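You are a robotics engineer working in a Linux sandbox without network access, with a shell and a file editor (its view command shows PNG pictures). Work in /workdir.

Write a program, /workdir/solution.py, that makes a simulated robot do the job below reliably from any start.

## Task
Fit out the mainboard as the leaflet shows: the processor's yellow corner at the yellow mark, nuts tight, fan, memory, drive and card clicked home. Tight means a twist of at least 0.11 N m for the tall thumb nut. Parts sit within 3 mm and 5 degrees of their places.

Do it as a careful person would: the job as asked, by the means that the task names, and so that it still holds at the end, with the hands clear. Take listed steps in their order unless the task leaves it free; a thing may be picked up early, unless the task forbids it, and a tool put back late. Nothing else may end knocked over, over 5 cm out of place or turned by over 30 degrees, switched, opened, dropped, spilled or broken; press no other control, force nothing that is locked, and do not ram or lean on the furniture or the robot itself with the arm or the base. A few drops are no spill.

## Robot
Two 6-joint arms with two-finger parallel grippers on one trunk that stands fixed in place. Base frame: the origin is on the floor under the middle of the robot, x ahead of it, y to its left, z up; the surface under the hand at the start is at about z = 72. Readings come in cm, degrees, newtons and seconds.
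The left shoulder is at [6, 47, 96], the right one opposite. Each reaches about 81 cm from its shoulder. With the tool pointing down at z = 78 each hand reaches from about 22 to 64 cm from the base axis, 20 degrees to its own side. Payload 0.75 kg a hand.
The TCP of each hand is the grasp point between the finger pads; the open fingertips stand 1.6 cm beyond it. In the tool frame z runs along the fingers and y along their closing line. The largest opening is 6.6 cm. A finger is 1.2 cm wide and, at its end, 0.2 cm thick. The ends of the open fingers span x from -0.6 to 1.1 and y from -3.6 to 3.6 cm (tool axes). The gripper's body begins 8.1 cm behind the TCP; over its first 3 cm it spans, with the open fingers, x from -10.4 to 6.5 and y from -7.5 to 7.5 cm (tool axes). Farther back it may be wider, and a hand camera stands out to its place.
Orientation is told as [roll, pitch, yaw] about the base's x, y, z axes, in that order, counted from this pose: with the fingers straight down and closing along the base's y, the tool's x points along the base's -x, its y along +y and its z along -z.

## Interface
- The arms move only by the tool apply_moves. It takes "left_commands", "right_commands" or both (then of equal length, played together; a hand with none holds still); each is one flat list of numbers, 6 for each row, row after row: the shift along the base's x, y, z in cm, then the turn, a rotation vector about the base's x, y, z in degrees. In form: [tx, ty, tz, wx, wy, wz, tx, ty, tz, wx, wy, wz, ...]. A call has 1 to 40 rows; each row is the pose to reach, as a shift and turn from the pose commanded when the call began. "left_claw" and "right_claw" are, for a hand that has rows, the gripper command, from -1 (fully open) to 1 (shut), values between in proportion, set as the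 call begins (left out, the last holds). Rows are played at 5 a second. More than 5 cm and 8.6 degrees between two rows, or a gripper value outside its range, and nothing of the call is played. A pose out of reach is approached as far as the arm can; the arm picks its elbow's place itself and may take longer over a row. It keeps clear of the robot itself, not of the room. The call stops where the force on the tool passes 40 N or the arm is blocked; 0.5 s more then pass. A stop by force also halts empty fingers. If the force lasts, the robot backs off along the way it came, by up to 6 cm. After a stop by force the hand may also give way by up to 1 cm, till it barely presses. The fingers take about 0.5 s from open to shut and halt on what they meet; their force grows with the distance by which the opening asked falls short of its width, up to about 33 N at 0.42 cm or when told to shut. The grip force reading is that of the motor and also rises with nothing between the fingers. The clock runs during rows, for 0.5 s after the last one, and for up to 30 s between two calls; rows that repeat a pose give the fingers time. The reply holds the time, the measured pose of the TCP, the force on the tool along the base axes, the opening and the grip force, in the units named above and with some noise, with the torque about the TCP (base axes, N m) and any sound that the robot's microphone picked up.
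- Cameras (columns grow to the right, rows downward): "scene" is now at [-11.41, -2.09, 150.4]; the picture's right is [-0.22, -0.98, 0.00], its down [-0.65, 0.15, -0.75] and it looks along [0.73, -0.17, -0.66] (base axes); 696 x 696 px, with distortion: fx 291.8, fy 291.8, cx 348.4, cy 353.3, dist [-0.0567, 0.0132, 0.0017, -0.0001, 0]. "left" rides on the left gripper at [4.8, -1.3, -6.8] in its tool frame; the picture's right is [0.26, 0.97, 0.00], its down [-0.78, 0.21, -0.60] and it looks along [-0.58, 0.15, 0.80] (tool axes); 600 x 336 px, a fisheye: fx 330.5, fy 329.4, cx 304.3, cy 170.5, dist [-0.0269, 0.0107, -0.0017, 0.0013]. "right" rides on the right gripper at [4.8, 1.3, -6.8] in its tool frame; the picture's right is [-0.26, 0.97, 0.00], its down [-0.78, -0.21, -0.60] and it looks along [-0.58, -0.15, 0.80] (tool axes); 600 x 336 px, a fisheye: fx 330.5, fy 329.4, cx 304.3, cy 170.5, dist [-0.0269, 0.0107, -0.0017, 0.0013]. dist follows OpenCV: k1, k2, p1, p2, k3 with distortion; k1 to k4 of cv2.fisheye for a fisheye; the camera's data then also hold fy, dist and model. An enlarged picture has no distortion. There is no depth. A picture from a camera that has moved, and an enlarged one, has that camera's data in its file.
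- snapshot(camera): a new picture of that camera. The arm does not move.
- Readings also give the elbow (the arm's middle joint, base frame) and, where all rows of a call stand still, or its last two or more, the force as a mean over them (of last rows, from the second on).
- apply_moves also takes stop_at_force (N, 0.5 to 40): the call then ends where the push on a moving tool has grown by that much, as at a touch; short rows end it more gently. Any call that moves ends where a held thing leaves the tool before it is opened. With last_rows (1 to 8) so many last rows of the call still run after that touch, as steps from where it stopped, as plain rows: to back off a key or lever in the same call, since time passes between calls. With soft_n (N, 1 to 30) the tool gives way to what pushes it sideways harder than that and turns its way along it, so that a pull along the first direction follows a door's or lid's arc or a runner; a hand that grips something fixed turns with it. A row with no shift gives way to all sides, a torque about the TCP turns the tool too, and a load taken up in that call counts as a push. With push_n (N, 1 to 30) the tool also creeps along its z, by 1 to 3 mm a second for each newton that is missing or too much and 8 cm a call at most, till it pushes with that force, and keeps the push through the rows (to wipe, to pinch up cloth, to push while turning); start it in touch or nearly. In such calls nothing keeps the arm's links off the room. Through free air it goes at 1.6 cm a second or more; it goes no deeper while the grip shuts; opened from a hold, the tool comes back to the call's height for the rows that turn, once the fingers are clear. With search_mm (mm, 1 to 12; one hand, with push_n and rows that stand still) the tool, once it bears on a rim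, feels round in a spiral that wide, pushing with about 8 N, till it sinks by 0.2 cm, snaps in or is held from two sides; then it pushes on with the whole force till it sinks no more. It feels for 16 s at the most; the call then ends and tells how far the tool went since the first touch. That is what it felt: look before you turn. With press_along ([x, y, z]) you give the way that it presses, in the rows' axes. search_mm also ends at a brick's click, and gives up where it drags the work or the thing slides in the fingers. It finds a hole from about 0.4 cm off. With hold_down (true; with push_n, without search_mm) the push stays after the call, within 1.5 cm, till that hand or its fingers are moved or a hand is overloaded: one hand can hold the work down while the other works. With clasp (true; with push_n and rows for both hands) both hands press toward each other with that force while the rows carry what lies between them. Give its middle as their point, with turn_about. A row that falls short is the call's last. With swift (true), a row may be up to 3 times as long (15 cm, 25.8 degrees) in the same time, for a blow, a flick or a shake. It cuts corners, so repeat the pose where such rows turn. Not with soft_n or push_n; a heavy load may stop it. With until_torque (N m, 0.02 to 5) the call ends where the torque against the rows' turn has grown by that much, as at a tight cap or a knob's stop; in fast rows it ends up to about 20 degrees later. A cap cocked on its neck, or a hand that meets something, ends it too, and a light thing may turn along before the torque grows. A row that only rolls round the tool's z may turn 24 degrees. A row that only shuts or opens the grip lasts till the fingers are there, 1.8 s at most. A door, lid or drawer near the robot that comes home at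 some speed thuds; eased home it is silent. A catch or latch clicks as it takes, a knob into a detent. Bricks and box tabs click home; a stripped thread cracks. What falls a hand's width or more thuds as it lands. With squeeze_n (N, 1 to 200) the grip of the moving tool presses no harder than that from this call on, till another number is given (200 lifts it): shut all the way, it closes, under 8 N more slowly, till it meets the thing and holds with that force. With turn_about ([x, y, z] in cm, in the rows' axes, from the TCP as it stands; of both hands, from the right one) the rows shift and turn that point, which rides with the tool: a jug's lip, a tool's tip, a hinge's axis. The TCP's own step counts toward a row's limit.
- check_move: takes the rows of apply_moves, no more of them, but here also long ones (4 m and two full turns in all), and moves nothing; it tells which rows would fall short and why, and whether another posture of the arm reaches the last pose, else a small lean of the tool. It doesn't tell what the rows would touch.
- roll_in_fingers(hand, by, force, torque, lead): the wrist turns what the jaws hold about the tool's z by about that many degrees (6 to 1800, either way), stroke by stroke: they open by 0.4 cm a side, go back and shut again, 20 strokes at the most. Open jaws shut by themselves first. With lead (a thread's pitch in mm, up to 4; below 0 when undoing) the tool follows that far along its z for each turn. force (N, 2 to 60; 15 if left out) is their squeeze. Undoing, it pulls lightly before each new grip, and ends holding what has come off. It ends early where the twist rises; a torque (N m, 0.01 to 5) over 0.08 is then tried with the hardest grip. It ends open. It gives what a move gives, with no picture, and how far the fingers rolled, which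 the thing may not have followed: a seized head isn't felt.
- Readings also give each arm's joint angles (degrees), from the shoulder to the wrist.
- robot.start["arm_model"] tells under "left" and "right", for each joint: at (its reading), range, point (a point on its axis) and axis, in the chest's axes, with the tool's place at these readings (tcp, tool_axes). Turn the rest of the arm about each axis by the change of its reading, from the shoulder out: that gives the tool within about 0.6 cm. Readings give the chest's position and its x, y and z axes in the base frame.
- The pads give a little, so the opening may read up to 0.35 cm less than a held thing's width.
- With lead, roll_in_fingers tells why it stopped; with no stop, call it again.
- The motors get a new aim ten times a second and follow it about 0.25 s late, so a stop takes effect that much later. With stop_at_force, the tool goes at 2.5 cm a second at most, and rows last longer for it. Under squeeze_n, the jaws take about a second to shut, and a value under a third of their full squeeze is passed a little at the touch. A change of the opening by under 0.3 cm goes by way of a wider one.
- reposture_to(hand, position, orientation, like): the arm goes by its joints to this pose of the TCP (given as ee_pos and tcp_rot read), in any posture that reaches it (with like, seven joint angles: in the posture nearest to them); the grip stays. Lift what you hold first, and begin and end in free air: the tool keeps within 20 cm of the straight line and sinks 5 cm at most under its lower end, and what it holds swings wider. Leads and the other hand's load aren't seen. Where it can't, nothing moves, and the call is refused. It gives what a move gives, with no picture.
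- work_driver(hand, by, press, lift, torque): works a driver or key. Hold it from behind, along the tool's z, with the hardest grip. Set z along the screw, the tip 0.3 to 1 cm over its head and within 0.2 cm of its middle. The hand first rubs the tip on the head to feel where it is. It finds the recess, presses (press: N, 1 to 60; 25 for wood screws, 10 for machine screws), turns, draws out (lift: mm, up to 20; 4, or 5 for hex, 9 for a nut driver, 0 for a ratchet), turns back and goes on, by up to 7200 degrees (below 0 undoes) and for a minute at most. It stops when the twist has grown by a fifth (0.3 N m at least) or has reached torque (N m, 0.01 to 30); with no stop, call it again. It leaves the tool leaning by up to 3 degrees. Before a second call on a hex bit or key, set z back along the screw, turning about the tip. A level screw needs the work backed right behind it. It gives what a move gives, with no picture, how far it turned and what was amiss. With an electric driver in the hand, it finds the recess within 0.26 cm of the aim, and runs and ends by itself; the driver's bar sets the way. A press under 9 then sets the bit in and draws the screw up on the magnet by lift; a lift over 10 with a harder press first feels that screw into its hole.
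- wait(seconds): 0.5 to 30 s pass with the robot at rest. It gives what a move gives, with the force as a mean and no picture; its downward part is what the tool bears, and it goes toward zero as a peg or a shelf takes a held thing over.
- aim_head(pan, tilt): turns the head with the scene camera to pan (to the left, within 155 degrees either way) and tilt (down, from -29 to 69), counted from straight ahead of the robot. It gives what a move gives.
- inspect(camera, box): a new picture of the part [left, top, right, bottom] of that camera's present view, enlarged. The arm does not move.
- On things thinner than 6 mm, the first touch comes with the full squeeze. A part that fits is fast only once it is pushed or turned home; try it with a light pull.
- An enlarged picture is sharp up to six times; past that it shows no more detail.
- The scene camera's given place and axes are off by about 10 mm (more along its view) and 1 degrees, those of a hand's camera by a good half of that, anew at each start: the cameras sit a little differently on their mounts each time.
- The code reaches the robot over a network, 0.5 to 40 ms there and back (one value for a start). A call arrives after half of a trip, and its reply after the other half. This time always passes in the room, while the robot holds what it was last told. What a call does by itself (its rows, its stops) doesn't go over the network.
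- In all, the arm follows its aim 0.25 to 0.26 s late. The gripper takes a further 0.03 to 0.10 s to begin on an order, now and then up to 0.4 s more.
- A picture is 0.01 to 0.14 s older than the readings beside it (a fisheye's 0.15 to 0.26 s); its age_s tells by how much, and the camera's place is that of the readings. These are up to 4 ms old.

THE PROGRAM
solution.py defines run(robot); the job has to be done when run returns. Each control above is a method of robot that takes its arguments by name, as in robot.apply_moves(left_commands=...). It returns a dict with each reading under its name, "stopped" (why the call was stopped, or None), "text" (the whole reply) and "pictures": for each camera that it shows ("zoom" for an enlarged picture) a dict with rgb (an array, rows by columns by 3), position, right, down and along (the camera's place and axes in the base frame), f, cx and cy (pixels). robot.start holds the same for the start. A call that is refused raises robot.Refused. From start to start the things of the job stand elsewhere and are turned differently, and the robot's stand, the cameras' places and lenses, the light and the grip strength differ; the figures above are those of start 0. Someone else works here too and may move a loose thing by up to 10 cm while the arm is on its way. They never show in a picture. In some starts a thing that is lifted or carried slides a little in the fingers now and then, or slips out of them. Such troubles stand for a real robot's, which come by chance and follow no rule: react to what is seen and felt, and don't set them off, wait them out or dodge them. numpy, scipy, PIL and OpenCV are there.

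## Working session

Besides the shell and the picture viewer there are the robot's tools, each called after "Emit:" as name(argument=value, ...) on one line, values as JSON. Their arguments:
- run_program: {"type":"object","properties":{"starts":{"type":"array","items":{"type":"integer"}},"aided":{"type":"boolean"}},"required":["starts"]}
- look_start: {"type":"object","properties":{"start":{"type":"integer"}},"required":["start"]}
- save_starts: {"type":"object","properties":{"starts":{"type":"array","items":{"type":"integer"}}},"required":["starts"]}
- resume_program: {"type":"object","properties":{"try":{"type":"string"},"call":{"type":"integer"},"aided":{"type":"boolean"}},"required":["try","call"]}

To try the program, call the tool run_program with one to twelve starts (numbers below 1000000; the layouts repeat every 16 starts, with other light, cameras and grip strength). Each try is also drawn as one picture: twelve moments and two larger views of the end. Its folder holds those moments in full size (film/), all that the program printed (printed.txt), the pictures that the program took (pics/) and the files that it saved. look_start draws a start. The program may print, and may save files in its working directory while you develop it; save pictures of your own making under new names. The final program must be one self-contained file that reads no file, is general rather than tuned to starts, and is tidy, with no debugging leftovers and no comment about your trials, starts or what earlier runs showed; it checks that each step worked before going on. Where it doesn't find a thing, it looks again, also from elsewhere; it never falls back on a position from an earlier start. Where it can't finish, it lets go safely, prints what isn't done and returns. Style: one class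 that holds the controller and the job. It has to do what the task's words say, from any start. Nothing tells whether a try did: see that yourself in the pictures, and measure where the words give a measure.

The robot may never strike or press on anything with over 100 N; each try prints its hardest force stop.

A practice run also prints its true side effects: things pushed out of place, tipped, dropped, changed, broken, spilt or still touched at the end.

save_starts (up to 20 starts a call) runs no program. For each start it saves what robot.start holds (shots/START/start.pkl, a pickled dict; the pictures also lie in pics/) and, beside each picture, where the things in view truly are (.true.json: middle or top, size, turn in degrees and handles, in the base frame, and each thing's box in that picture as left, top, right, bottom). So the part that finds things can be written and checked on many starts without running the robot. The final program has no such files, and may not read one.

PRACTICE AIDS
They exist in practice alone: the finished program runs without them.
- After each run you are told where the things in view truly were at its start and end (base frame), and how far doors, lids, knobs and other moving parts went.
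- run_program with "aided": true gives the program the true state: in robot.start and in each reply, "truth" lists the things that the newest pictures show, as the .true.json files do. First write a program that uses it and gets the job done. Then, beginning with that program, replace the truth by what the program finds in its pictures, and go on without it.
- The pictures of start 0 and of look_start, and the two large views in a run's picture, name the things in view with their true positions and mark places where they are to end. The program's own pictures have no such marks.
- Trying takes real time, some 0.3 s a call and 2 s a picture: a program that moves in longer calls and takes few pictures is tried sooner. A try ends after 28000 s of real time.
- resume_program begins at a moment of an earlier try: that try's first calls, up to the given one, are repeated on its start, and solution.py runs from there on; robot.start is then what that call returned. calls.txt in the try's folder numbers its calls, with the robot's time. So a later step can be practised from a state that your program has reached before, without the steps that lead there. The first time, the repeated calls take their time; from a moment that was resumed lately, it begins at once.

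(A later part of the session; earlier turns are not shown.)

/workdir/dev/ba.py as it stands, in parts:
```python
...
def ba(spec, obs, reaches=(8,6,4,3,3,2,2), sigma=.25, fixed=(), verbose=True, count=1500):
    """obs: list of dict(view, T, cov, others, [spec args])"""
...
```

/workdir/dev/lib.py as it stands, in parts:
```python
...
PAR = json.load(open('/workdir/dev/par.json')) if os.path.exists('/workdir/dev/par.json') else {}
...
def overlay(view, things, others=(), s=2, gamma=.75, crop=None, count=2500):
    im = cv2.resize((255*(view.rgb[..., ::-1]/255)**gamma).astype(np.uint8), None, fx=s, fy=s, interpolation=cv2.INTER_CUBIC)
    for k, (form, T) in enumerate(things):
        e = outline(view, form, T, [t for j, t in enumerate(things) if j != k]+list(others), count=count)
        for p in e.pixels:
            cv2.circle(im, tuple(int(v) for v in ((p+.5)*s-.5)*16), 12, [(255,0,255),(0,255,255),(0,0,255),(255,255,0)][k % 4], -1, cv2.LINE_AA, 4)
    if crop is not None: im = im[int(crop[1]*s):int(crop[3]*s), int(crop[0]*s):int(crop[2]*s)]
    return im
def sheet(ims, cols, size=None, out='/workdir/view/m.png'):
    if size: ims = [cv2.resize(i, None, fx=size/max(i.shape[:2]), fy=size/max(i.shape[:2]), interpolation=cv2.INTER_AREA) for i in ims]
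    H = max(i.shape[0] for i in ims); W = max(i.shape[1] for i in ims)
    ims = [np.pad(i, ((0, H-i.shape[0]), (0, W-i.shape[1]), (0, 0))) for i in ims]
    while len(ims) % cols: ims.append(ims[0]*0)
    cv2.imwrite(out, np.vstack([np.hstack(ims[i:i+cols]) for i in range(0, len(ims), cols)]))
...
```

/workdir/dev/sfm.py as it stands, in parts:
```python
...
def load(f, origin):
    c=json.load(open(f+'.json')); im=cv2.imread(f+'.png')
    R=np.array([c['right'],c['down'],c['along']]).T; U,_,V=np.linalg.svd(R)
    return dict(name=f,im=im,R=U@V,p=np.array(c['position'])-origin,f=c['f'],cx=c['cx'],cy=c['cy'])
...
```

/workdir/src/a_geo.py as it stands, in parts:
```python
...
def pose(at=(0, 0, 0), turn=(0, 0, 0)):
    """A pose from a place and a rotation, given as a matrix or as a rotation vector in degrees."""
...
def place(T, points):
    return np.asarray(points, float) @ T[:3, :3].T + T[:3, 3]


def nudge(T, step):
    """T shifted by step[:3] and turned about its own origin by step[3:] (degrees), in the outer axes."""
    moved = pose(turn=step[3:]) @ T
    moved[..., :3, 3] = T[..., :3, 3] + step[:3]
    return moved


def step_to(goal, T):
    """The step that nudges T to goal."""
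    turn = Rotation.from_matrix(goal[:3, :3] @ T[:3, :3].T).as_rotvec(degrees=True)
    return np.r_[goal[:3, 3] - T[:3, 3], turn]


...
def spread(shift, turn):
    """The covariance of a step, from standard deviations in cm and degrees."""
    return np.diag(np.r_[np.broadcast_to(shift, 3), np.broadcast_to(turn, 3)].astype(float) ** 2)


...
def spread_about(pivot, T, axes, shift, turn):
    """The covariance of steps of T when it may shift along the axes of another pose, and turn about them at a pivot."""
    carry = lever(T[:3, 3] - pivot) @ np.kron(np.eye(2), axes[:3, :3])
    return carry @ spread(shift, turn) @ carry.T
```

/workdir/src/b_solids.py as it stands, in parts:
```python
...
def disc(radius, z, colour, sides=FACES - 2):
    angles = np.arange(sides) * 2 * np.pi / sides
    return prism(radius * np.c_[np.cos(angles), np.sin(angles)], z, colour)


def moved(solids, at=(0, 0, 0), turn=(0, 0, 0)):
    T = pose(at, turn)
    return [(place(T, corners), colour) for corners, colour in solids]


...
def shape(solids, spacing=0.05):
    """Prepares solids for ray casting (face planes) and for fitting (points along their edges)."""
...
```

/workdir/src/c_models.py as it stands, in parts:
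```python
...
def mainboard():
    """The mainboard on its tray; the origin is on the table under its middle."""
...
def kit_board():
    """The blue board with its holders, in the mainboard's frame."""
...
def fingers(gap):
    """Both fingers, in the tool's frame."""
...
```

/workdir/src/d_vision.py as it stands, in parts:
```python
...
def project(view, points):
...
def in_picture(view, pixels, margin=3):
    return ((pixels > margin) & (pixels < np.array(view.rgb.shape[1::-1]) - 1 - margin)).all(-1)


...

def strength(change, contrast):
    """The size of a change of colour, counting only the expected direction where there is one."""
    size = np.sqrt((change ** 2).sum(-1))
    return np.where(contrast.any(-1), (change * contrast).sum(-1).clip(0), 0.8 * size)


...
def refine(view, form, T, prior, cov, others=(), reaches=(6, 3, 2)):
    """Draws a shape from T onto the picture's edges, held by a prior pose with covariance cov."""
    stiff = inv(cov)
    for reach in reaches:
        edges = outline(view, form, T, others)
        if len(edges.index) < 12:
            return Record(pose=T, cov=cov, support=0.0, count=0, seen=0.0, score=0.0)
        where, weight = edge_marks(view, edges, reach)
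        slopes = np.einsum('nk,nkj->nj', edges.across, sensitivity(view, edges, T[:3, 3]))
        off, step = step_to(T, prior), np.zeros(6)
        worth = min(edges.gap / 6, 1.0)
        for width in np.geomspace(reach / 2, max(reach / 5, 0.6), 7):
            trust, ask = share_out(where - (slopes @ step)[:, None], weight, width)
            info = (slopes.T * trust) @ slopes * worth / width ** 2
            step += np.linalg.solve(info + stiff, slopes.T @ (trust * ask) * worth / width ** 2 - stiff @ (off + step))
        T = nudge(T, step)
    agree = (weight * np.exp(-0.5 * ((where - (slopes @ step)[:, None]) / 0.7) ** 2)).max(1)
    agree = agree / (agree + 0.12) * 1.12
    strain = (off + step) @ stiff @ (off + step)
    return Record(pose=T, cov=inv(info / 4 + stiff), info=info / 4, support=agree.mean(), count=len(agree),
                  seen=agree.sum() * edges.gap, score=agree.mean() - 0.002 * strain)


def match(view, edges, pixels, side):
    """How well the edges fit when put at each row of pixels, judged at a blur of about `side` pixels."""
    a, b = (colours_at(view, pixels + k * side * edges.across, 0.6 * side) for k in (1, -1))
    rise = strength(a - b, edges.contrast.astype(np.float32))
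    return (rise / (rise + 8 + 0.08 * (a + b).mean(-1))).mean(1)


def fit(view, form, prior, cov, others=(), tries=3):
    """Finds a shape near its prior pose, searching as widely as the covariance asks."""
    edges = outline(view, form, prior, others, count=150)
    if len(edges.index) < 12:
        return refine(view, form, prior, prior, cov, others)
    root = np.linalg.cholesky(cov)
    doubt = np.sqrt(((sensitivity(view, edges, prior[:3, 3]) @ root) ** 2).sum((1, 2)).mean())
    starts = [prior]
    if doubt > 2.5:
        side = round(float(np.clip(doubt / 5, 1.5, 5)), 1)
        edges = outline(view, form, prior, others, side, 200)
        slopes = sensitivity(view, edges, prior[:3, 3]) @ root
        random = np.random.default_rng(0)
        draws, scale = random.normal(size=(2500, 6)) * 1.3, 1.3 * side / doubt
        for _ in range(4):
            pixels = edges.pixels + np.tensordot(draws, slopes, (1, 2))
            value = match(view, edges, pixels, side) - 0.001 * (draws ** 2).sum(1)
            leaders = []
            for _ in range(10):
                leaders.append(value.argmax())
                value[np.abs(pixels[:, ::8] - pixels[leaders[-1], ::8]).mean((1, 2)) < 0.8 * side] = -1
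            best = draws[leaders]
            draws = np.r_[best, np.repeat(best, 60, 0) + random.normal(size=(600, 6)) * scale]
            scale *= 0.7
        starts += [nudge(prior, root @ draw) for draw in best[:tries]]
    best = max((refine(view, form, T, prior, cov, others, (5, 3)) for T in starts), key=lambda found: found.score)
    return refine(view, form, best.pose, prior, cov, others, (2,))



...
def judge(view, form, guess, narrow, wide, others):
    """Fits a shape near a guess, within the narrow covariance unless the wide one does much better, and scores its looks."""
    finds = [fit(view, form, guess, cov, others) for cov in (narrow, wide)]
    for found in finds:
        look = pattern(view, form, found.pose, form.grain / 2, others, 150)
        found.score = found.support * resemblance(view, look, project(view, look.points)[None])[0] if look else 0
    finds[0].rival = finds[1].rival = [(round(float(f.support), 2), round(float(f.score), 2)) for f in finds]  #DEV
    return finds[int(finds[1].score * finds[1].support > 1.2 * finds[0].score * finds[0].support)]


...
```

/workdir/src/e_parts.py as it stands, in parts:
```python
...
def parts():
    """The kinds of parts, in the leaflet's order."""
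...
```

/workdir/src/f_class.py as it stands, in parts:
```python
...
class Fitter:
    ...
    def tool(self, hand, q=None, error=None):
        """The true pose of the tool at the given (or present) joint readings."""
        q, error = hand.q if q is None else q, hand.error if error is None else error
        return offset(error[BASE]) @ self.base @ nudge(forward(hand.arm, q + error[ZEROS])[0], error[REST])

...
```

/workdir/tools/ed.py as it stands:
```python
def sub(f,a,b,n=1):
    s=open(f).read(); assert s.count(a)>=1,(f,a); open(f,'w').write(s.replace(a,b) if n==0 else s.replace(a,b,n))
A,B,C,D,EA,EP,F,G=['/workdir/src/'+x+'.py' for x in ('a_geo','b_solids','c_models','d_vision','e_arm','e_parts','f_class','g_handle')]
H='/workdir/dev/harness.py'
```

View /workdir/view/m.png

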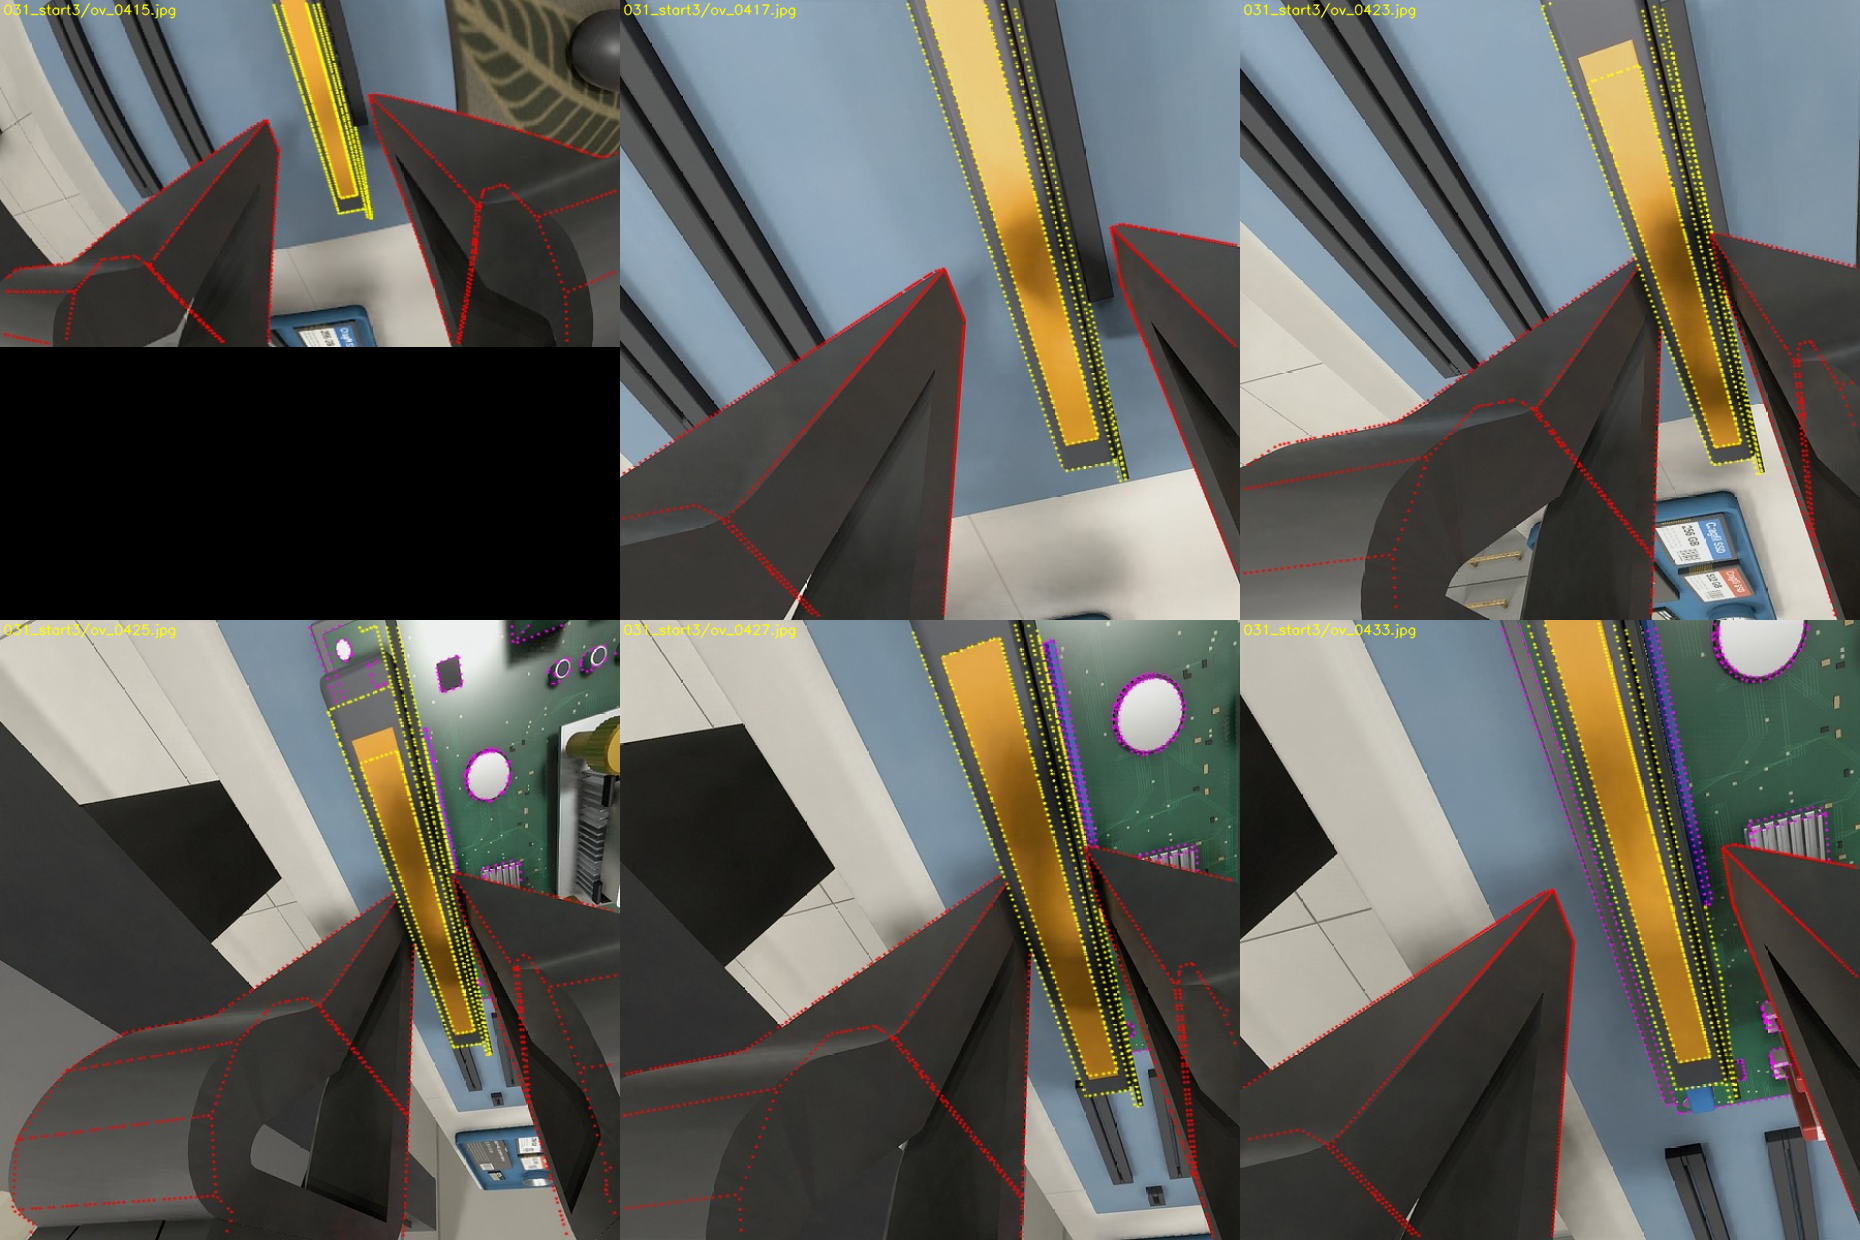

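View /workdir/view/m2.png

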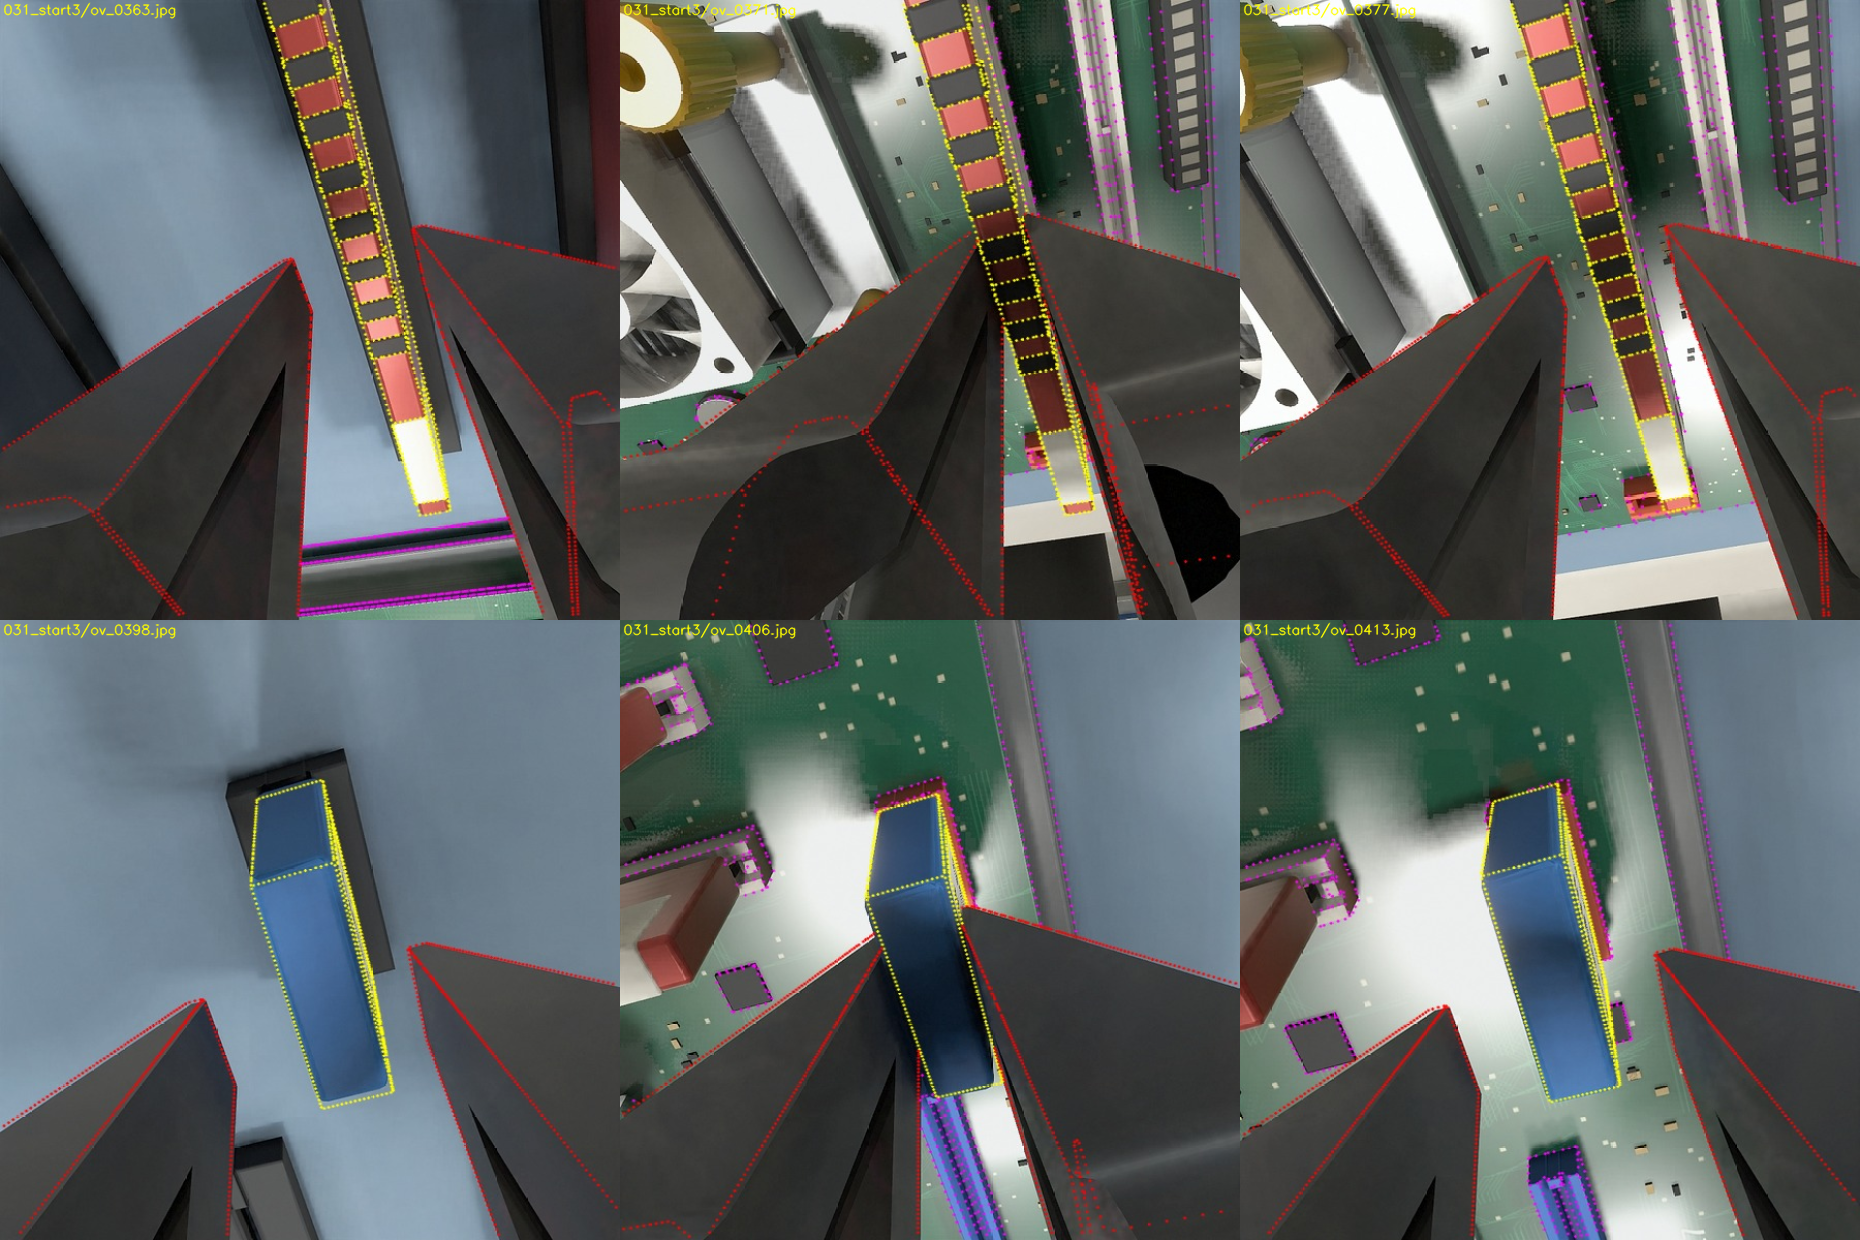

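```bash
cd /workdir; cat > dev/t33.py <<'E'
# repeatability of sights on saved views, from disturbed priors
exec(open('/workdir/dev/harness.py').read())
K={k.name:k for k in parts()}; BENCH=[(shape(mainboard()),np.eye(4)),(shape(kit_board()),np.eye(4))]
def load_view(f):
    v,name,T,prior,things,hands=pickle.load(open(f,'rb')); v.rgb=cv2.imdecode(v.rgb,1).astype(np.float32)
    others=BENCH+[(K[n].form,P) for n,P in things if P is not None and in_picture(v,project(v,place(P,K[n].form.corners)),-20).any()]+[(shape(fingers(g)),tool) for tool,g,_ in hands]
    return v,K[name],T,prior,others,hands[0]
if __name__=='__main__':
  rng=np.random.default_rng(1)
  for n in sys.argv[2:]:
    v,k,T,prior,others,(tool,gap,held)=load_view(glob.glob(f'/workdir/runs/{sys.argv[1]}*/view_{int(n):04d}.pkl')[0]); R=[];S=[]; t0=time.time()
    for i in range(6):
        if held: mk=lambda P,a,b: spread_about(place(tool,TIP),P,tool,[a,.05,a],[1,b,1]); sz=((.1,1),(.6,12)); d=mk(T,.25,2)
        else: mk=lambda P,a,b: spread_about(place(P,k.form.centre),P,np.eye(4),a,b); sz=((.15,1),(.65,8)); d=mk(T,.2,1)
        P=nudge(T,np.linalg.cholesky(d)@rng.normal(size=6)*(i>0))
        f=judge(v,k.form,P,*[mk(P,*s) for s in sz],others); R.append(step_to(f.pose,T)); S.append(f.support)
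    R=np.array(R); print(n,k.name,held,'median',np.median(R,0),'sd',R.std(0),'sup',np.array(S),round((time.time()-t0)/6,2))
E
export OMP_NUM_THREADS=1 OPENBLAS_NUM_THREADS=1; V="115 119 126 168 229 282 345 353 363 367 371 377 398 402 406 415 417 423 425 427 433"; python dev/t33.py 031 $V > /tmp/a.txt; python - <<'E'
exec(open('/workdir/tools/ed.py').read())
sub(D,'''def strength(change''','''def leverage(slopes):
    """Weights for edge points that favour the few which alone pin down some way of moving."""
    own = np.sqrt(np.einsum('nj,jk,nk->n', slopes, inv(slopes.T @ slopes + len(slopes) * 0.02 * np.eye(6)), slopes))
    return own / own.sum()


def strength(change''')
sub(D,"score=agree.mean() - 0.002 * strain)","score=agree @ leverage(slopes @ np.linalg.cholesky(cov)) - 0.002 * strain)")
sub(D,'"""How well the edges fit when','"""How well each edge point fits when')
sub(D,"return (rise / (rise + 8 + 0.08 * (a + b).mean(-1))).mean(1)","return rise / (rise + 8 + 0.08 * (a + b).mean(-1))")
sub(D,"""        random = np.random.default_rng(0)
        draws""","""        random, weights = np.random.default_rng(0), leverage(np.einsum('nk,nkj->nj', edges.across, slopes) / side)
        draws""")
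sub(D,"value = match(view, edges, pixels, side) - ","value = match(view, edges, pixels, side) @ weights - ")
sub(D,"""        found.score = found.support * resemblance""","""        found.fit, found.score = found.score, found.support * resemblance""")
sub(D,"return finds[int(finds[1].score * finds[1].support > 1.2 * finds[0].score * finds[0].support)]","return finds[int(finds[1].fit > 1.08 * finds[0].fit)]")
E
python dev/t33.py 031 $V > /tmp/b.txt; paste -d'\n' /tmp/a.txt /tmp/b.txt
```

```text
115 nut True median [-0.    0.   -0.    0.01  0.01  0.46] sd [0.   0.   0.   0.   0.01 0.28] sup [0.54 0.54 0.54 0.54 0.54 0.54] 0.4
115 nut True median [-0.   -0.    0.    0.01  0.    0.47] sd [0.   0.   0.   0.01 0.01 0.3 ] sup [0.54 0.54 0.54 0.54 0.54 0.54] 0.35
119 nut True median [ 0.   -0.   -0.   -0.   -0.   -0.11] sd [0.   0.   0.01 0.02 0.01 0.12] sup [0.5  0.49 0.49 0.49 0.49 0.49] 0.46
119 nut True median [ 0.   -0.    0.   -0.    0.   -0.16] sd [0.   0.   0.   0.01 0.01 0.12] sup [0.5  0.49 0.49 0.49 0.49 0.49] 0.42
126 nut False median [ 0.   -0.    0.   -0.   -0.   -0.38] sd [0.   0.   0.01 0.02 0.03 1.06] sup [0.46 0.46 0.46 0.47 0.46 0.45] 0.47
126 nut False median [ 0.   -0.    0.    0.01  0.   -0.46] sd [0.   0.   0.01 0.02 0.03 1.07] sup [0.46 0.46 0.46 0.47 0.47 0.46] 0.43
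168 nut False median [ 0.   -0.   -0.01  0.06  0.01  1.24] sd [0.   0.   0.   0.04 0.01 0.89] sup [0.52 0.52 0.52 0.52 0.52 0.52] 0.51
168 nut False median [ 0.   -0.   -0.01  0.07  0.    1.41] sd [0.   0.   0.01 0.04 0.01 0.91] sup [0.52 0.52 0.52 0.52 0.51 0.52] 0.46
229 nut True median [-0.    0.   -0.    0.01 -0.01  0.03] sd [0.08 0.17 0.06 0.24 0.37 0.65] sup [0.4  0.39 0.32 0.4  0.4  0.23] 0.42
229 nut True median [-0.    0.    0.   -0.    0.    0.02] sd [0.05 0.05 0.2  2.07 1.38 0.74] sup [0.4  0.39 0.4  0.4  0.4  0.2 ] 0.4
282 nut False median [ 0.01  0.   -0.06  0.02  0.04  0.02] sd [0.27 0.13 0.09 2.08 3.9  1.44] sup [0.61 0.61 0.62 0.59 0.59 0.61] 0.28
282 nut False median [ 0.    0.01 -0.05  0.16  0.02 -0.  ] sd [0.01 0.04 0.07 0.65 0.23 0.7 ] sup [0.61 0.6  0.63 0.58 0.59 0.6 ] 0.25
345 fan False median [ 0.   -0.    0.   -0.   -0.01 -0.  ] sd [0.   0.   0.   0.01 0.01 0.  ] sup [0.88 0.88 0.88 0.88 0.87 0.88] 0.67
345 fan False median [ 0.   -0.   -0.   -0.01 -0.01 -0.  ] sd [0.   0.   0.   0.02 0.01 0.  ] sup [0.88 0.88 0.88 0.87 0.88 0.87] 0.64
353 fan True median [-0.    0.   -0.    0.01  0.01  0.  ] sd [0.   0.   0.   0.01 0.01 0.  ] sup [0.81 0.81 0.81 0.81 0.81 0.81] 0.91
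353 fan True median [-0.    0.   -0.    0.01  0.01  0.  ] sd [0.   0.   0.   0.01 0.01 0.  ] sup [0.81 0.81 0.82 0.81 0.81 0.81] 0.94
363 stick False median [ 0.    0.   -0.    0.01  0.    0.  ] sd [0.   0.   0.   0.01 0.   0.  ] sup [0.82 0.82 0.81 0.81 0.81 0.81] 0.67
363 stick False median [-0.    0.   -0.    0.01  0.    0.  ] sd [0.   0.   0.   0.01 0.   0.  ] sup [0.82 0.82 0.81 0.81 0.81 0.81] 0.74
367 stick True median [ 0. -0.  0. -0. -0. -0.] sd [0.   0.   0.   0.01 0.   0.  ] sup [0.77 0.77 0.77 0.77 0.77 0.77] 0.7
367 stick True median [ 0.   -0.    0.   -0.   -0.01 -0.  ] sd [0.   0.   0.   0.01 0.   0.  ] sup [0.77 0.77 0.77 0.77 0.77 0.77] 0.81
371 stick True median [-0.  0.  0.  0.  0. -0.] sd [0.   0.   0.   0.01 0.01 0.  ] sup [0.71 0.71 0.71 0.71 0.71 0.71] 0.82
371 stick True median [-0.   -0.    0.   -0.    0.01 -0.  ] sd [0.   0.   0.   0.01 0.01 0.  ] sup [0.71 0.71 0.71 0.71 0.71 0.71] 0.88
377 stick False median [-0.    0.03  0.    0.45  0.01 -0.  ] sd [0.   0.01 0.   0.09 0.01 0.  ] sup [0.78 0.78 0.78 0.78 0.78 0.78] 0.81
377 stick False median [-0.    0.03  0.    0.47  0.01 -0.  ] sd [0.   0.01 0.   0.15 0.01 0.  ] sup [0.78 0.78 0.78 0.79 0.78 0.78] 0.83
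398 drive False median [-0.   -0.03 -0.02 -0.16  0.05  0.05] sd [0.   0.02 0.03 0.71 0.09 0.06] sup [0.63 0.64 0.65 0.65 0.67 0.64] 0.43
398 drive False median [-0.   -0.   -0.05 -0.01  0.14  0.03] sd [0.   0.02 0.02 0.2  0.06 0.02] sup [0.65 0.63 0.65 0.63 0.64 0.63] 0.45
402 drive True median [ 0.    0.    0.    0.07  0.   -0.01] sd [0.01 0.03 0.07 0.46 0.11 0.05] sup [0.64 0.64 0.64 0.65 0.64 0.58] 0.4
402 drive True median [ 0.    0.    0.    0.07 -0.   -0.02] sd [0.01 0.03 0.07 0.48 0.12 0.05] sup [0.64 0.64 0.64 0.65 0.64 0.58] 0.41
406 drive True median [ 0.01 -0.01  0.08 -0.08 -0.38 -0.32] sd [0.01 0.25 0.13 1.28 0.53 0.66] sup [0.55 0.5  0.51 0.49 0.52 0.52] 0.47
406 drive True median [ 0.02 -0.02  0.15  0.15 -0.81 -0.76] sd [0.02 0.3  0.2  9.02 0.85 0.55] sup [0.55 0.5  0.54 0.51 0.49 0.53] 0.49
415 card False median [ 0.02 -0.   -0.    0.86 -0.13 -0.08] sd [0.01 0.02 0.03 0.29 0.04 0.03] sup [0.87 0.87 0.87 0.87 0.86 0.86] 0.5
415 card False median [ 0.02 -0.    0.    0.86 -0.13 -0.08] sd [0.01 0.02 0.02 0.27 0.04 0.03] sup [0.86 0.87 0.86 0.87 0.86 0.86] 0.53
417 card False median [-0.    0.01  0.01 -0.29  0.02  0.03] sd [0.01 0.18 0.18 0.86 0.22 0.12] sup [0.74 0.72 0.67 0.73 0.73 0.73] 0.6
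417 card False median [-0.    0.02  0.01 -0.27  0.02  0.03] sd [0.3  0.17 0.21 0.89 2.94 0.13] sup [0.73 0.73 0.67 0.73 0.82 0.73] 0.66
423 card True median [ 0.   -0.   -0.08 -0.66 -0.2   0.18] sd [0.   0.23 0.11 1.14 0.26 0.23] sup [0.74 0.73 0.73 0.73 0.74 0.72] 0.62
423 card True median [ 0.    0.04 -0.17 -1.52 -0.41  0.39] sd [0.   0.12 0.11 1.52 0.25 0.27] sup [0.74 0.73 0.73 0.73 0.74 0.73] 0.64
425 card True median [-0.   -0.11 -0.01  0.08 -0.01 -0.01] sd [0.   0.21 0.01 0.23 0.01 0.03] sup [0.77 0.77 0.74 0.77 0.75 0.77] 0.78
425 card True median [-0.   -0.1  -0.01  0.03 -0.01 -0.01] sd [0.01 0.31 0.04 0.77 0.02 0.11] sup [0.77 0.77 0.76 0.77 0.75 0.76] 0.83
427 card True median [-0.    0.   -0.08  0.01 -0.05 -0.  ] sd [0.01 0.24 0.12 0.96 0.32 0.21] sup [0.73 0.73 0.71 0.7  0.71 0.69] 0.78
427 card True median [-0.  0.  0.  0.  0. -0.] sd [0.   0.2  0.14 0.25 0.34 0.08] sup [0.73 0.73 0.73 0.7  0.73 0.68] 0.8
433 card False median [ 0.4   0.23  0.31  1.24 -3.54 -0.19] sd [0.27 0.16 0.21 0.31 2.39 0.05] sup [0.78 0.71 0.68 0.68 0.65 0.81] 0.75
433 card False median [ 0.7   0.38  0.49  1.66 -6.3  -0.22] sd [0.42 0.25 0.32 0.54 3.82 0.08] sup [0.82 0.81 0.68 0.78 0.76 0.8 ] 0.8
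```

```bash
cd /workdir; cat > dev/t34.py <<'E'
exec(open('/workdir/dev/t33.py').read().split("if __name__")[0])
v,k,T,prior,others,_=load_view('/workdir/runs/031_start3/view_0433.pkl'); print(v.rgb.shape,v.f, place(inv(k.places[0]),v.pose[:3,3]))
a=overlay(v,[(k.form,k.places[0])],others,s=1,count=300); b=overlay(v,[],s=1)
v,k,T,prior,others,_=load_view('/workdir/runs/031_start3/view_0425.pkl'); c=overlay(v,[],s=1)
sheet([cv2.resize(x[:,300:760],None,fx=1.3,fy=1.3) for x in (a,b,c)],3)
E
python dev/t34.py; ls runs/*/pics | wc -l; ls runs; cat dev/t15.py; cat dev/par.json | tr -d '\n ' | grep -o '"ca[a-z_0-9]*":[-0-9.]*' | head -40
```

```text
(600, 600, 3) [533.4 533.4] [ 0.34  3.49 15.57]
1663
002_start0
003_start1
003_start10
003_start11
003_start14
003_start15
003_start2
003_start4
003_start5
003_start6
003_start7
003_start8
003_start9
004_start3
005_start12
005_start13
006_start3
007_start4
008_start12
009_start7
010_start7
011_start7
012_start12
013_start12
014_start3
015_start3
016_start3
017_start3
018_start3
019_start3
020_start3
021_start3
022_start3
023_start3
024_start3
025_start3
026_start3
027_start16
027_start17
027_start18
027_start19
027_start20
027_start21
027_start22
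027_start23
028_start24
028_start25
028_start26
028_start27
028_start28
028_start29
028_start30
028_start31
029_start3
030_start3
031_start3
exec(open('/workdir/dev/ba.py').read())
S=pickle.load(open('dev/scene_poses.pkl','rb'))
board=shape(mainboard()+kit_board()); form=shape(card()); obs=[]
def tilted(t,sign):
    T=pose(t['centre'],[0,0,t['yaw']+90])@pose(turn=[0,sign*t['tilt'],0])
    return T@pose([.75,-.52,-3.5])
for k in (1,2,4,5,6,9,10,14,15,7,8,11):
    tr=truth_of(k); b=[t['centre'] for t in tr if t['name']=='test mainboard'][0]; B=pose([b[0],b[1],72])
    t=[t for t in tr if t['name']=='graphics card'][0]
    v=load_pic(f'runs/003_start{k}/pics/002_zoom'); v.pose=S[k]
    f=fit(v,board,np.eye(4),spread_about(v.pose[:3,3],np.eye(4),.1,.1)); v.pose=inv(f.pose)@v.pose
    T=inv(B)@tilted(t,-1); f=fit(v,form,T,spread(.25,2 if t['tilt']<91 else 5))
    print(k,t['tilt'],t['yaw'],round(f.support,2),step_to(f.pose,T),f.pose[:3,3])
    if f.support>.4: obs.append(dict(view=v,T=f.pose,prior=T,cov=spread(.06,3),others=[]))
V,TH=pickle.load(open('runs/008_start12/views.pkl','rb'))
jaws=shape(fingers(6.6)); T=[T for k,T in TH if k=="card"][0]@pose([.15,-.52,0])
for v in V:
    if v.target=='card':
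        v.rgb=v.rgb.astype(np.float32); f=fit(v,form,T,spread(.25,1),[(jaws,v.jaws),(board,np.eye(4))]); print(round(f.support,2),step_to(f.pose,T),f.pose[:3,3])
        obs.append(dict(view=v,T=f.pose,prior=T,cov=spread(.06,.5),others=[(jaws,v.jaws),(board,np.eye(4))]))
ba(card,obs,reaches=(8,6,4,3,2,2),sigma=.3)
save_par(); form=shape(card())
sheet([overlay(o['view'],[(form,o['T'])],o['others'],s=1,count=700) for o in [obs[i] for i in (0,3,4,5,-1,-2,-3,-4)]],4,450)
```

View /workdir/view/m.png

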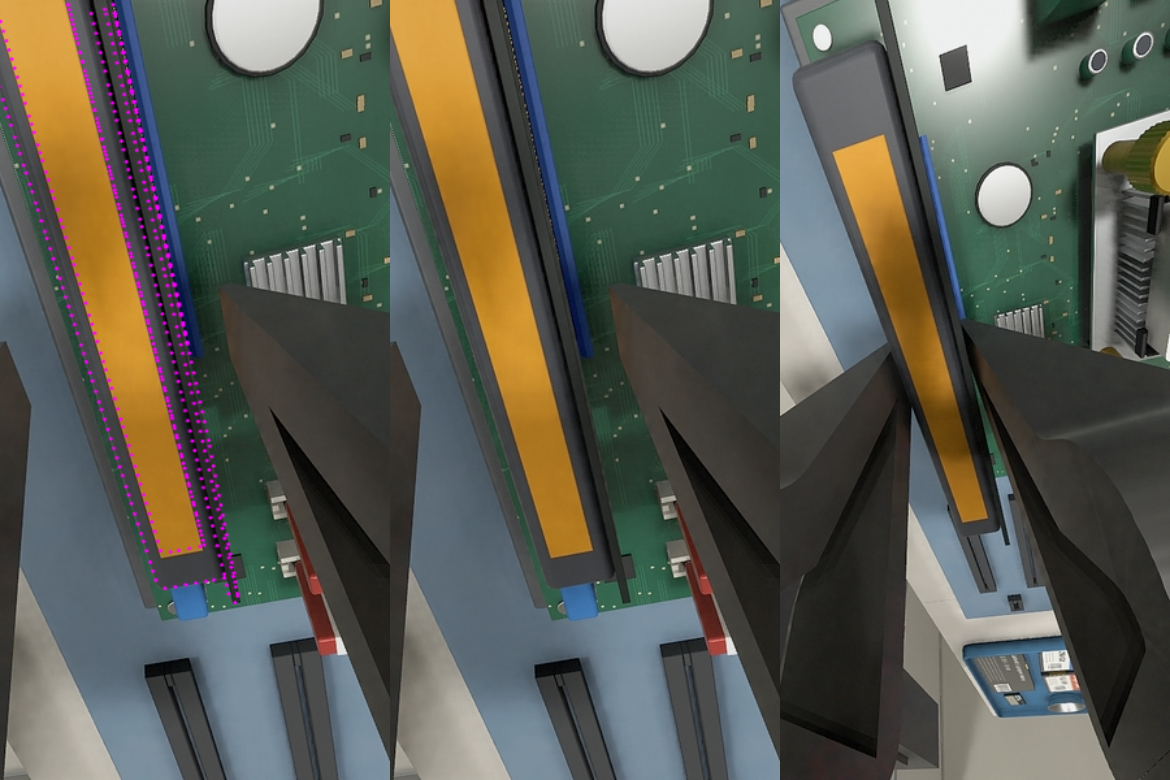

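```bash
cd /workdir; cat dev/ba.py; cat > dev/t35.py <<'E'
exec(open('/workdir/dev/t33.py').read().split("if __name__")[0])
exec(open('/workdir/dev/ba.py').read().split('\n',1)[1])
def card2():
    rotor = [disc(2, (0, .01), (25, 25, 25, 0)), disc(.675, (0, .02), (130, 140, 155, 0))]
    top=P('k_top',5.93)
    return [box(.08, (P('k_p0',-7), 7.9), (.65, P('k_ptop',6.2)), (42, 46, 42, 1)), box(.08, 4.25, (0, .65), (120, 95, 35, 0)),
            box((P('k_sx',-1.41), -.08), (P('k_s0',-6.56), P('k_s1',5)), (1.27, top), SLATE), box((P('k_lx0',-1.15), P('k_lx1',-.33)), (P('k_l0',-5.61), P('k_l1',4.04)), (top, top+.01), ORANGE),
            box((-1.57, .18), (7.9, 8), (.4, 7), METAL), box((-.73, -.08), (6.68, 7.9), (2.79, 4), METAL),
            *moved(rotor, (-1.41, -1.19, 3.5), -90 * Y)]
obs=[]; k=K['card']
v,_,T427,*_=load_view('/workdir/runs/031_start3/view_0427.pkl'); tool=_[-1][0]; grip=inv(tool)@T427
for n in (415,417,423,425,427,433):
    v,k,T,prior,others,(tool,gap,held)=load_view(f'/workdir/runs/031_start3/view_0{n}.pkl')
    if n==433: T=k.places[0]; cov=spread((.03,.08,.03),.3)
    elif held: T=tool@grip; cov=spread_about(place(tool,TIP),T,tool,[.15,.04,.15],[.5,1,.5])
    else: T=k.home; T=pose(T[:3,3]+[.1,-.2,-.2]) ; cov=spread(.3,.7); T=fit(v,k.form,T,cov,others).pose
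    obs.append(dict(view=v,T=T,prior=T,cov=cov,others=others))
ba(card2,obs,reaches=(8,6,4,3,2,2),sigma=.15)
print({a:round(b,3) for a,b in PAR.items() if a.startswith('k_')}); form=shape(card2())
for o in obs: print(step_to(o['T'],o['prior']))
sheet([overlay(o['view'],[(form,o['T'])],o['others'],s=1,count=300) for o in obs],3,600)
E
python dev/t35.py
```

```text
exec(open('/workdir/dev/lib.py').read())
def ba(spec, obs, reaches=(8,6,4,3,3,2,2), sigma=.25, fixed=(), verbose=True, count=1500):
    """obs: list of dict(view, T, cov, others, [spec args])"""
    USED.clear(); spec(); names=[n for n in USED if n not in fixed]; base={n:PAR.get(n,USED[n]) for n in names}
    for n in names: PAR[n]=base[n]
    for reach in reaches:
        form=shape(spec()); D=[]
        for n in names:
            PAR[n]+=1e-3; D.append((np.concatenate([c for c,_ in spec()])-form.corners)/1e-3); PAR[n]-=1e-3
        D=np.array(D); data=[]
        for o in obs:
            o.setdefault('prior',o['T'])
            v,T=o['view'],o['T']; e=outline(v,form,T,o.get('others',()),count=count)
            if len(e.index)<20: continue
            where,weight=edge_marks(v,e,reach)
            S=np.einsum('nk,nkj->nj',e.across,sensitivity(v,e,T[:3,3]))
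            a,b=form.ends[e.index].T; t=form.part[e.index]; s=S[:,:3]@T[:3,:3]
            Jp=np.einsum('pnk,nk->np',D[:,a],s*(1-t)[:,None])+np.einsum('pnk,nk->np',D[:,b],s*t[:,None])
            data.append([o,where,weight,S,Jp,np.zeros(6),min(e.gap/6,1)])
        dp=np.zeros(len(names)); cur=np.array([PAR[n]-base[n] for n in names])
        for width in np.geomspace(reach/2,max(reach/5,.6),6):
            H=np.eye(len(names))/sigma**2; g=-(cur+dp)/sigma**2; keep=[]
            for o,where,weight,S,Jp,st,worth in data:
                tr,ask=share_out(where-(S@st+Jp@dp)[:,None],weight,width); w=tr*worth/width**2
                K=inv(o['cov']); A=inv((S.T*w)@S+K); Bm=(S.T*w)@Jp; gs=S.T@(w*ask)-K@(step_to(o['T'],o['prior'])+st)
                H+=(Jp.T*w)@Jp-Bm.T@A@Bm; g+=Jp.T@(w*ask)-Bm.T@A@gs; keep.append((A,Bm,gs)); o['sup']=tr.mean()
            d=np.linalg.solve(H,g); dp+=d
            for x,(A,Bm,gs) in zip(data,keep): x[5]+=A@(gs-Bm@d)
        for n,d in zip(names,dp): PAR[n]=float(PAR[n]+d)
        for x in data: x[0]['T']=nudge(x[0]['T'],x[5])
    sd=np.sqrt(np.diag(inv(H)))
    if verbose:
        print('support',np.round([o.get('sup',0) for o in obs],2))
        print(', '.join(f'{n} {PAR[n]:.3f}'+('?' if s>.03 else '') for n,s in zip(names,sd)))
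def save_par(): json.dump(PAR,open('/workdir/dev/par.json','w'))
def log_views(d):
    L,s=pickle.load(open(d+'/log.pkl','rb')); out=[]
    for i,l in enumerate(L):
        for c,p in l['pics'].items():
            v=view_of(p); v.name=f'{d}:{i}'; v.camera=l['args'].get('camera'); v.reading=l['last']; v.kind=c; out.append(v)
    return out,s
support [0.79 0.82 0.76 0.82 0.83 0.79]
k_top 5.914?, k_p0 -7.101?, k_ptop 6.130?, k_sx -1.469, k_s0 -6.598?, k_s1 5.094?, k_lx0 -1.231, k_lx1 -0.414, k_l0 -5.747?, k_l1 4.125?
{'k_top': 5.914, 'k_p0': -7.101, 'k_ptop': 6.13, 'k_sx': -1.469, 'k_s0': -6.598, 'k_s1': 5.094, 'k_lx0': -1.231, 'k_lx1': -0.414, 'k_l0': -5.747, 'k_l1': 4.125}
[ 0.09  0.4   0.38  0.22  0.2  -0.04]
[ 0.04  0.16  0.09 -0.26  0.34  0.01]
[ 0.    0.01  0.05  0.92  0.79 -0.07]
[ 0.   -0.    0.05  0.86  0.79 -0.13]
[-0.01 -0.01  0.04  0.81  0.9  -0.09]
[ 0.05 -0.01 -0.02 -0.03 -0.01 -0.13]
```

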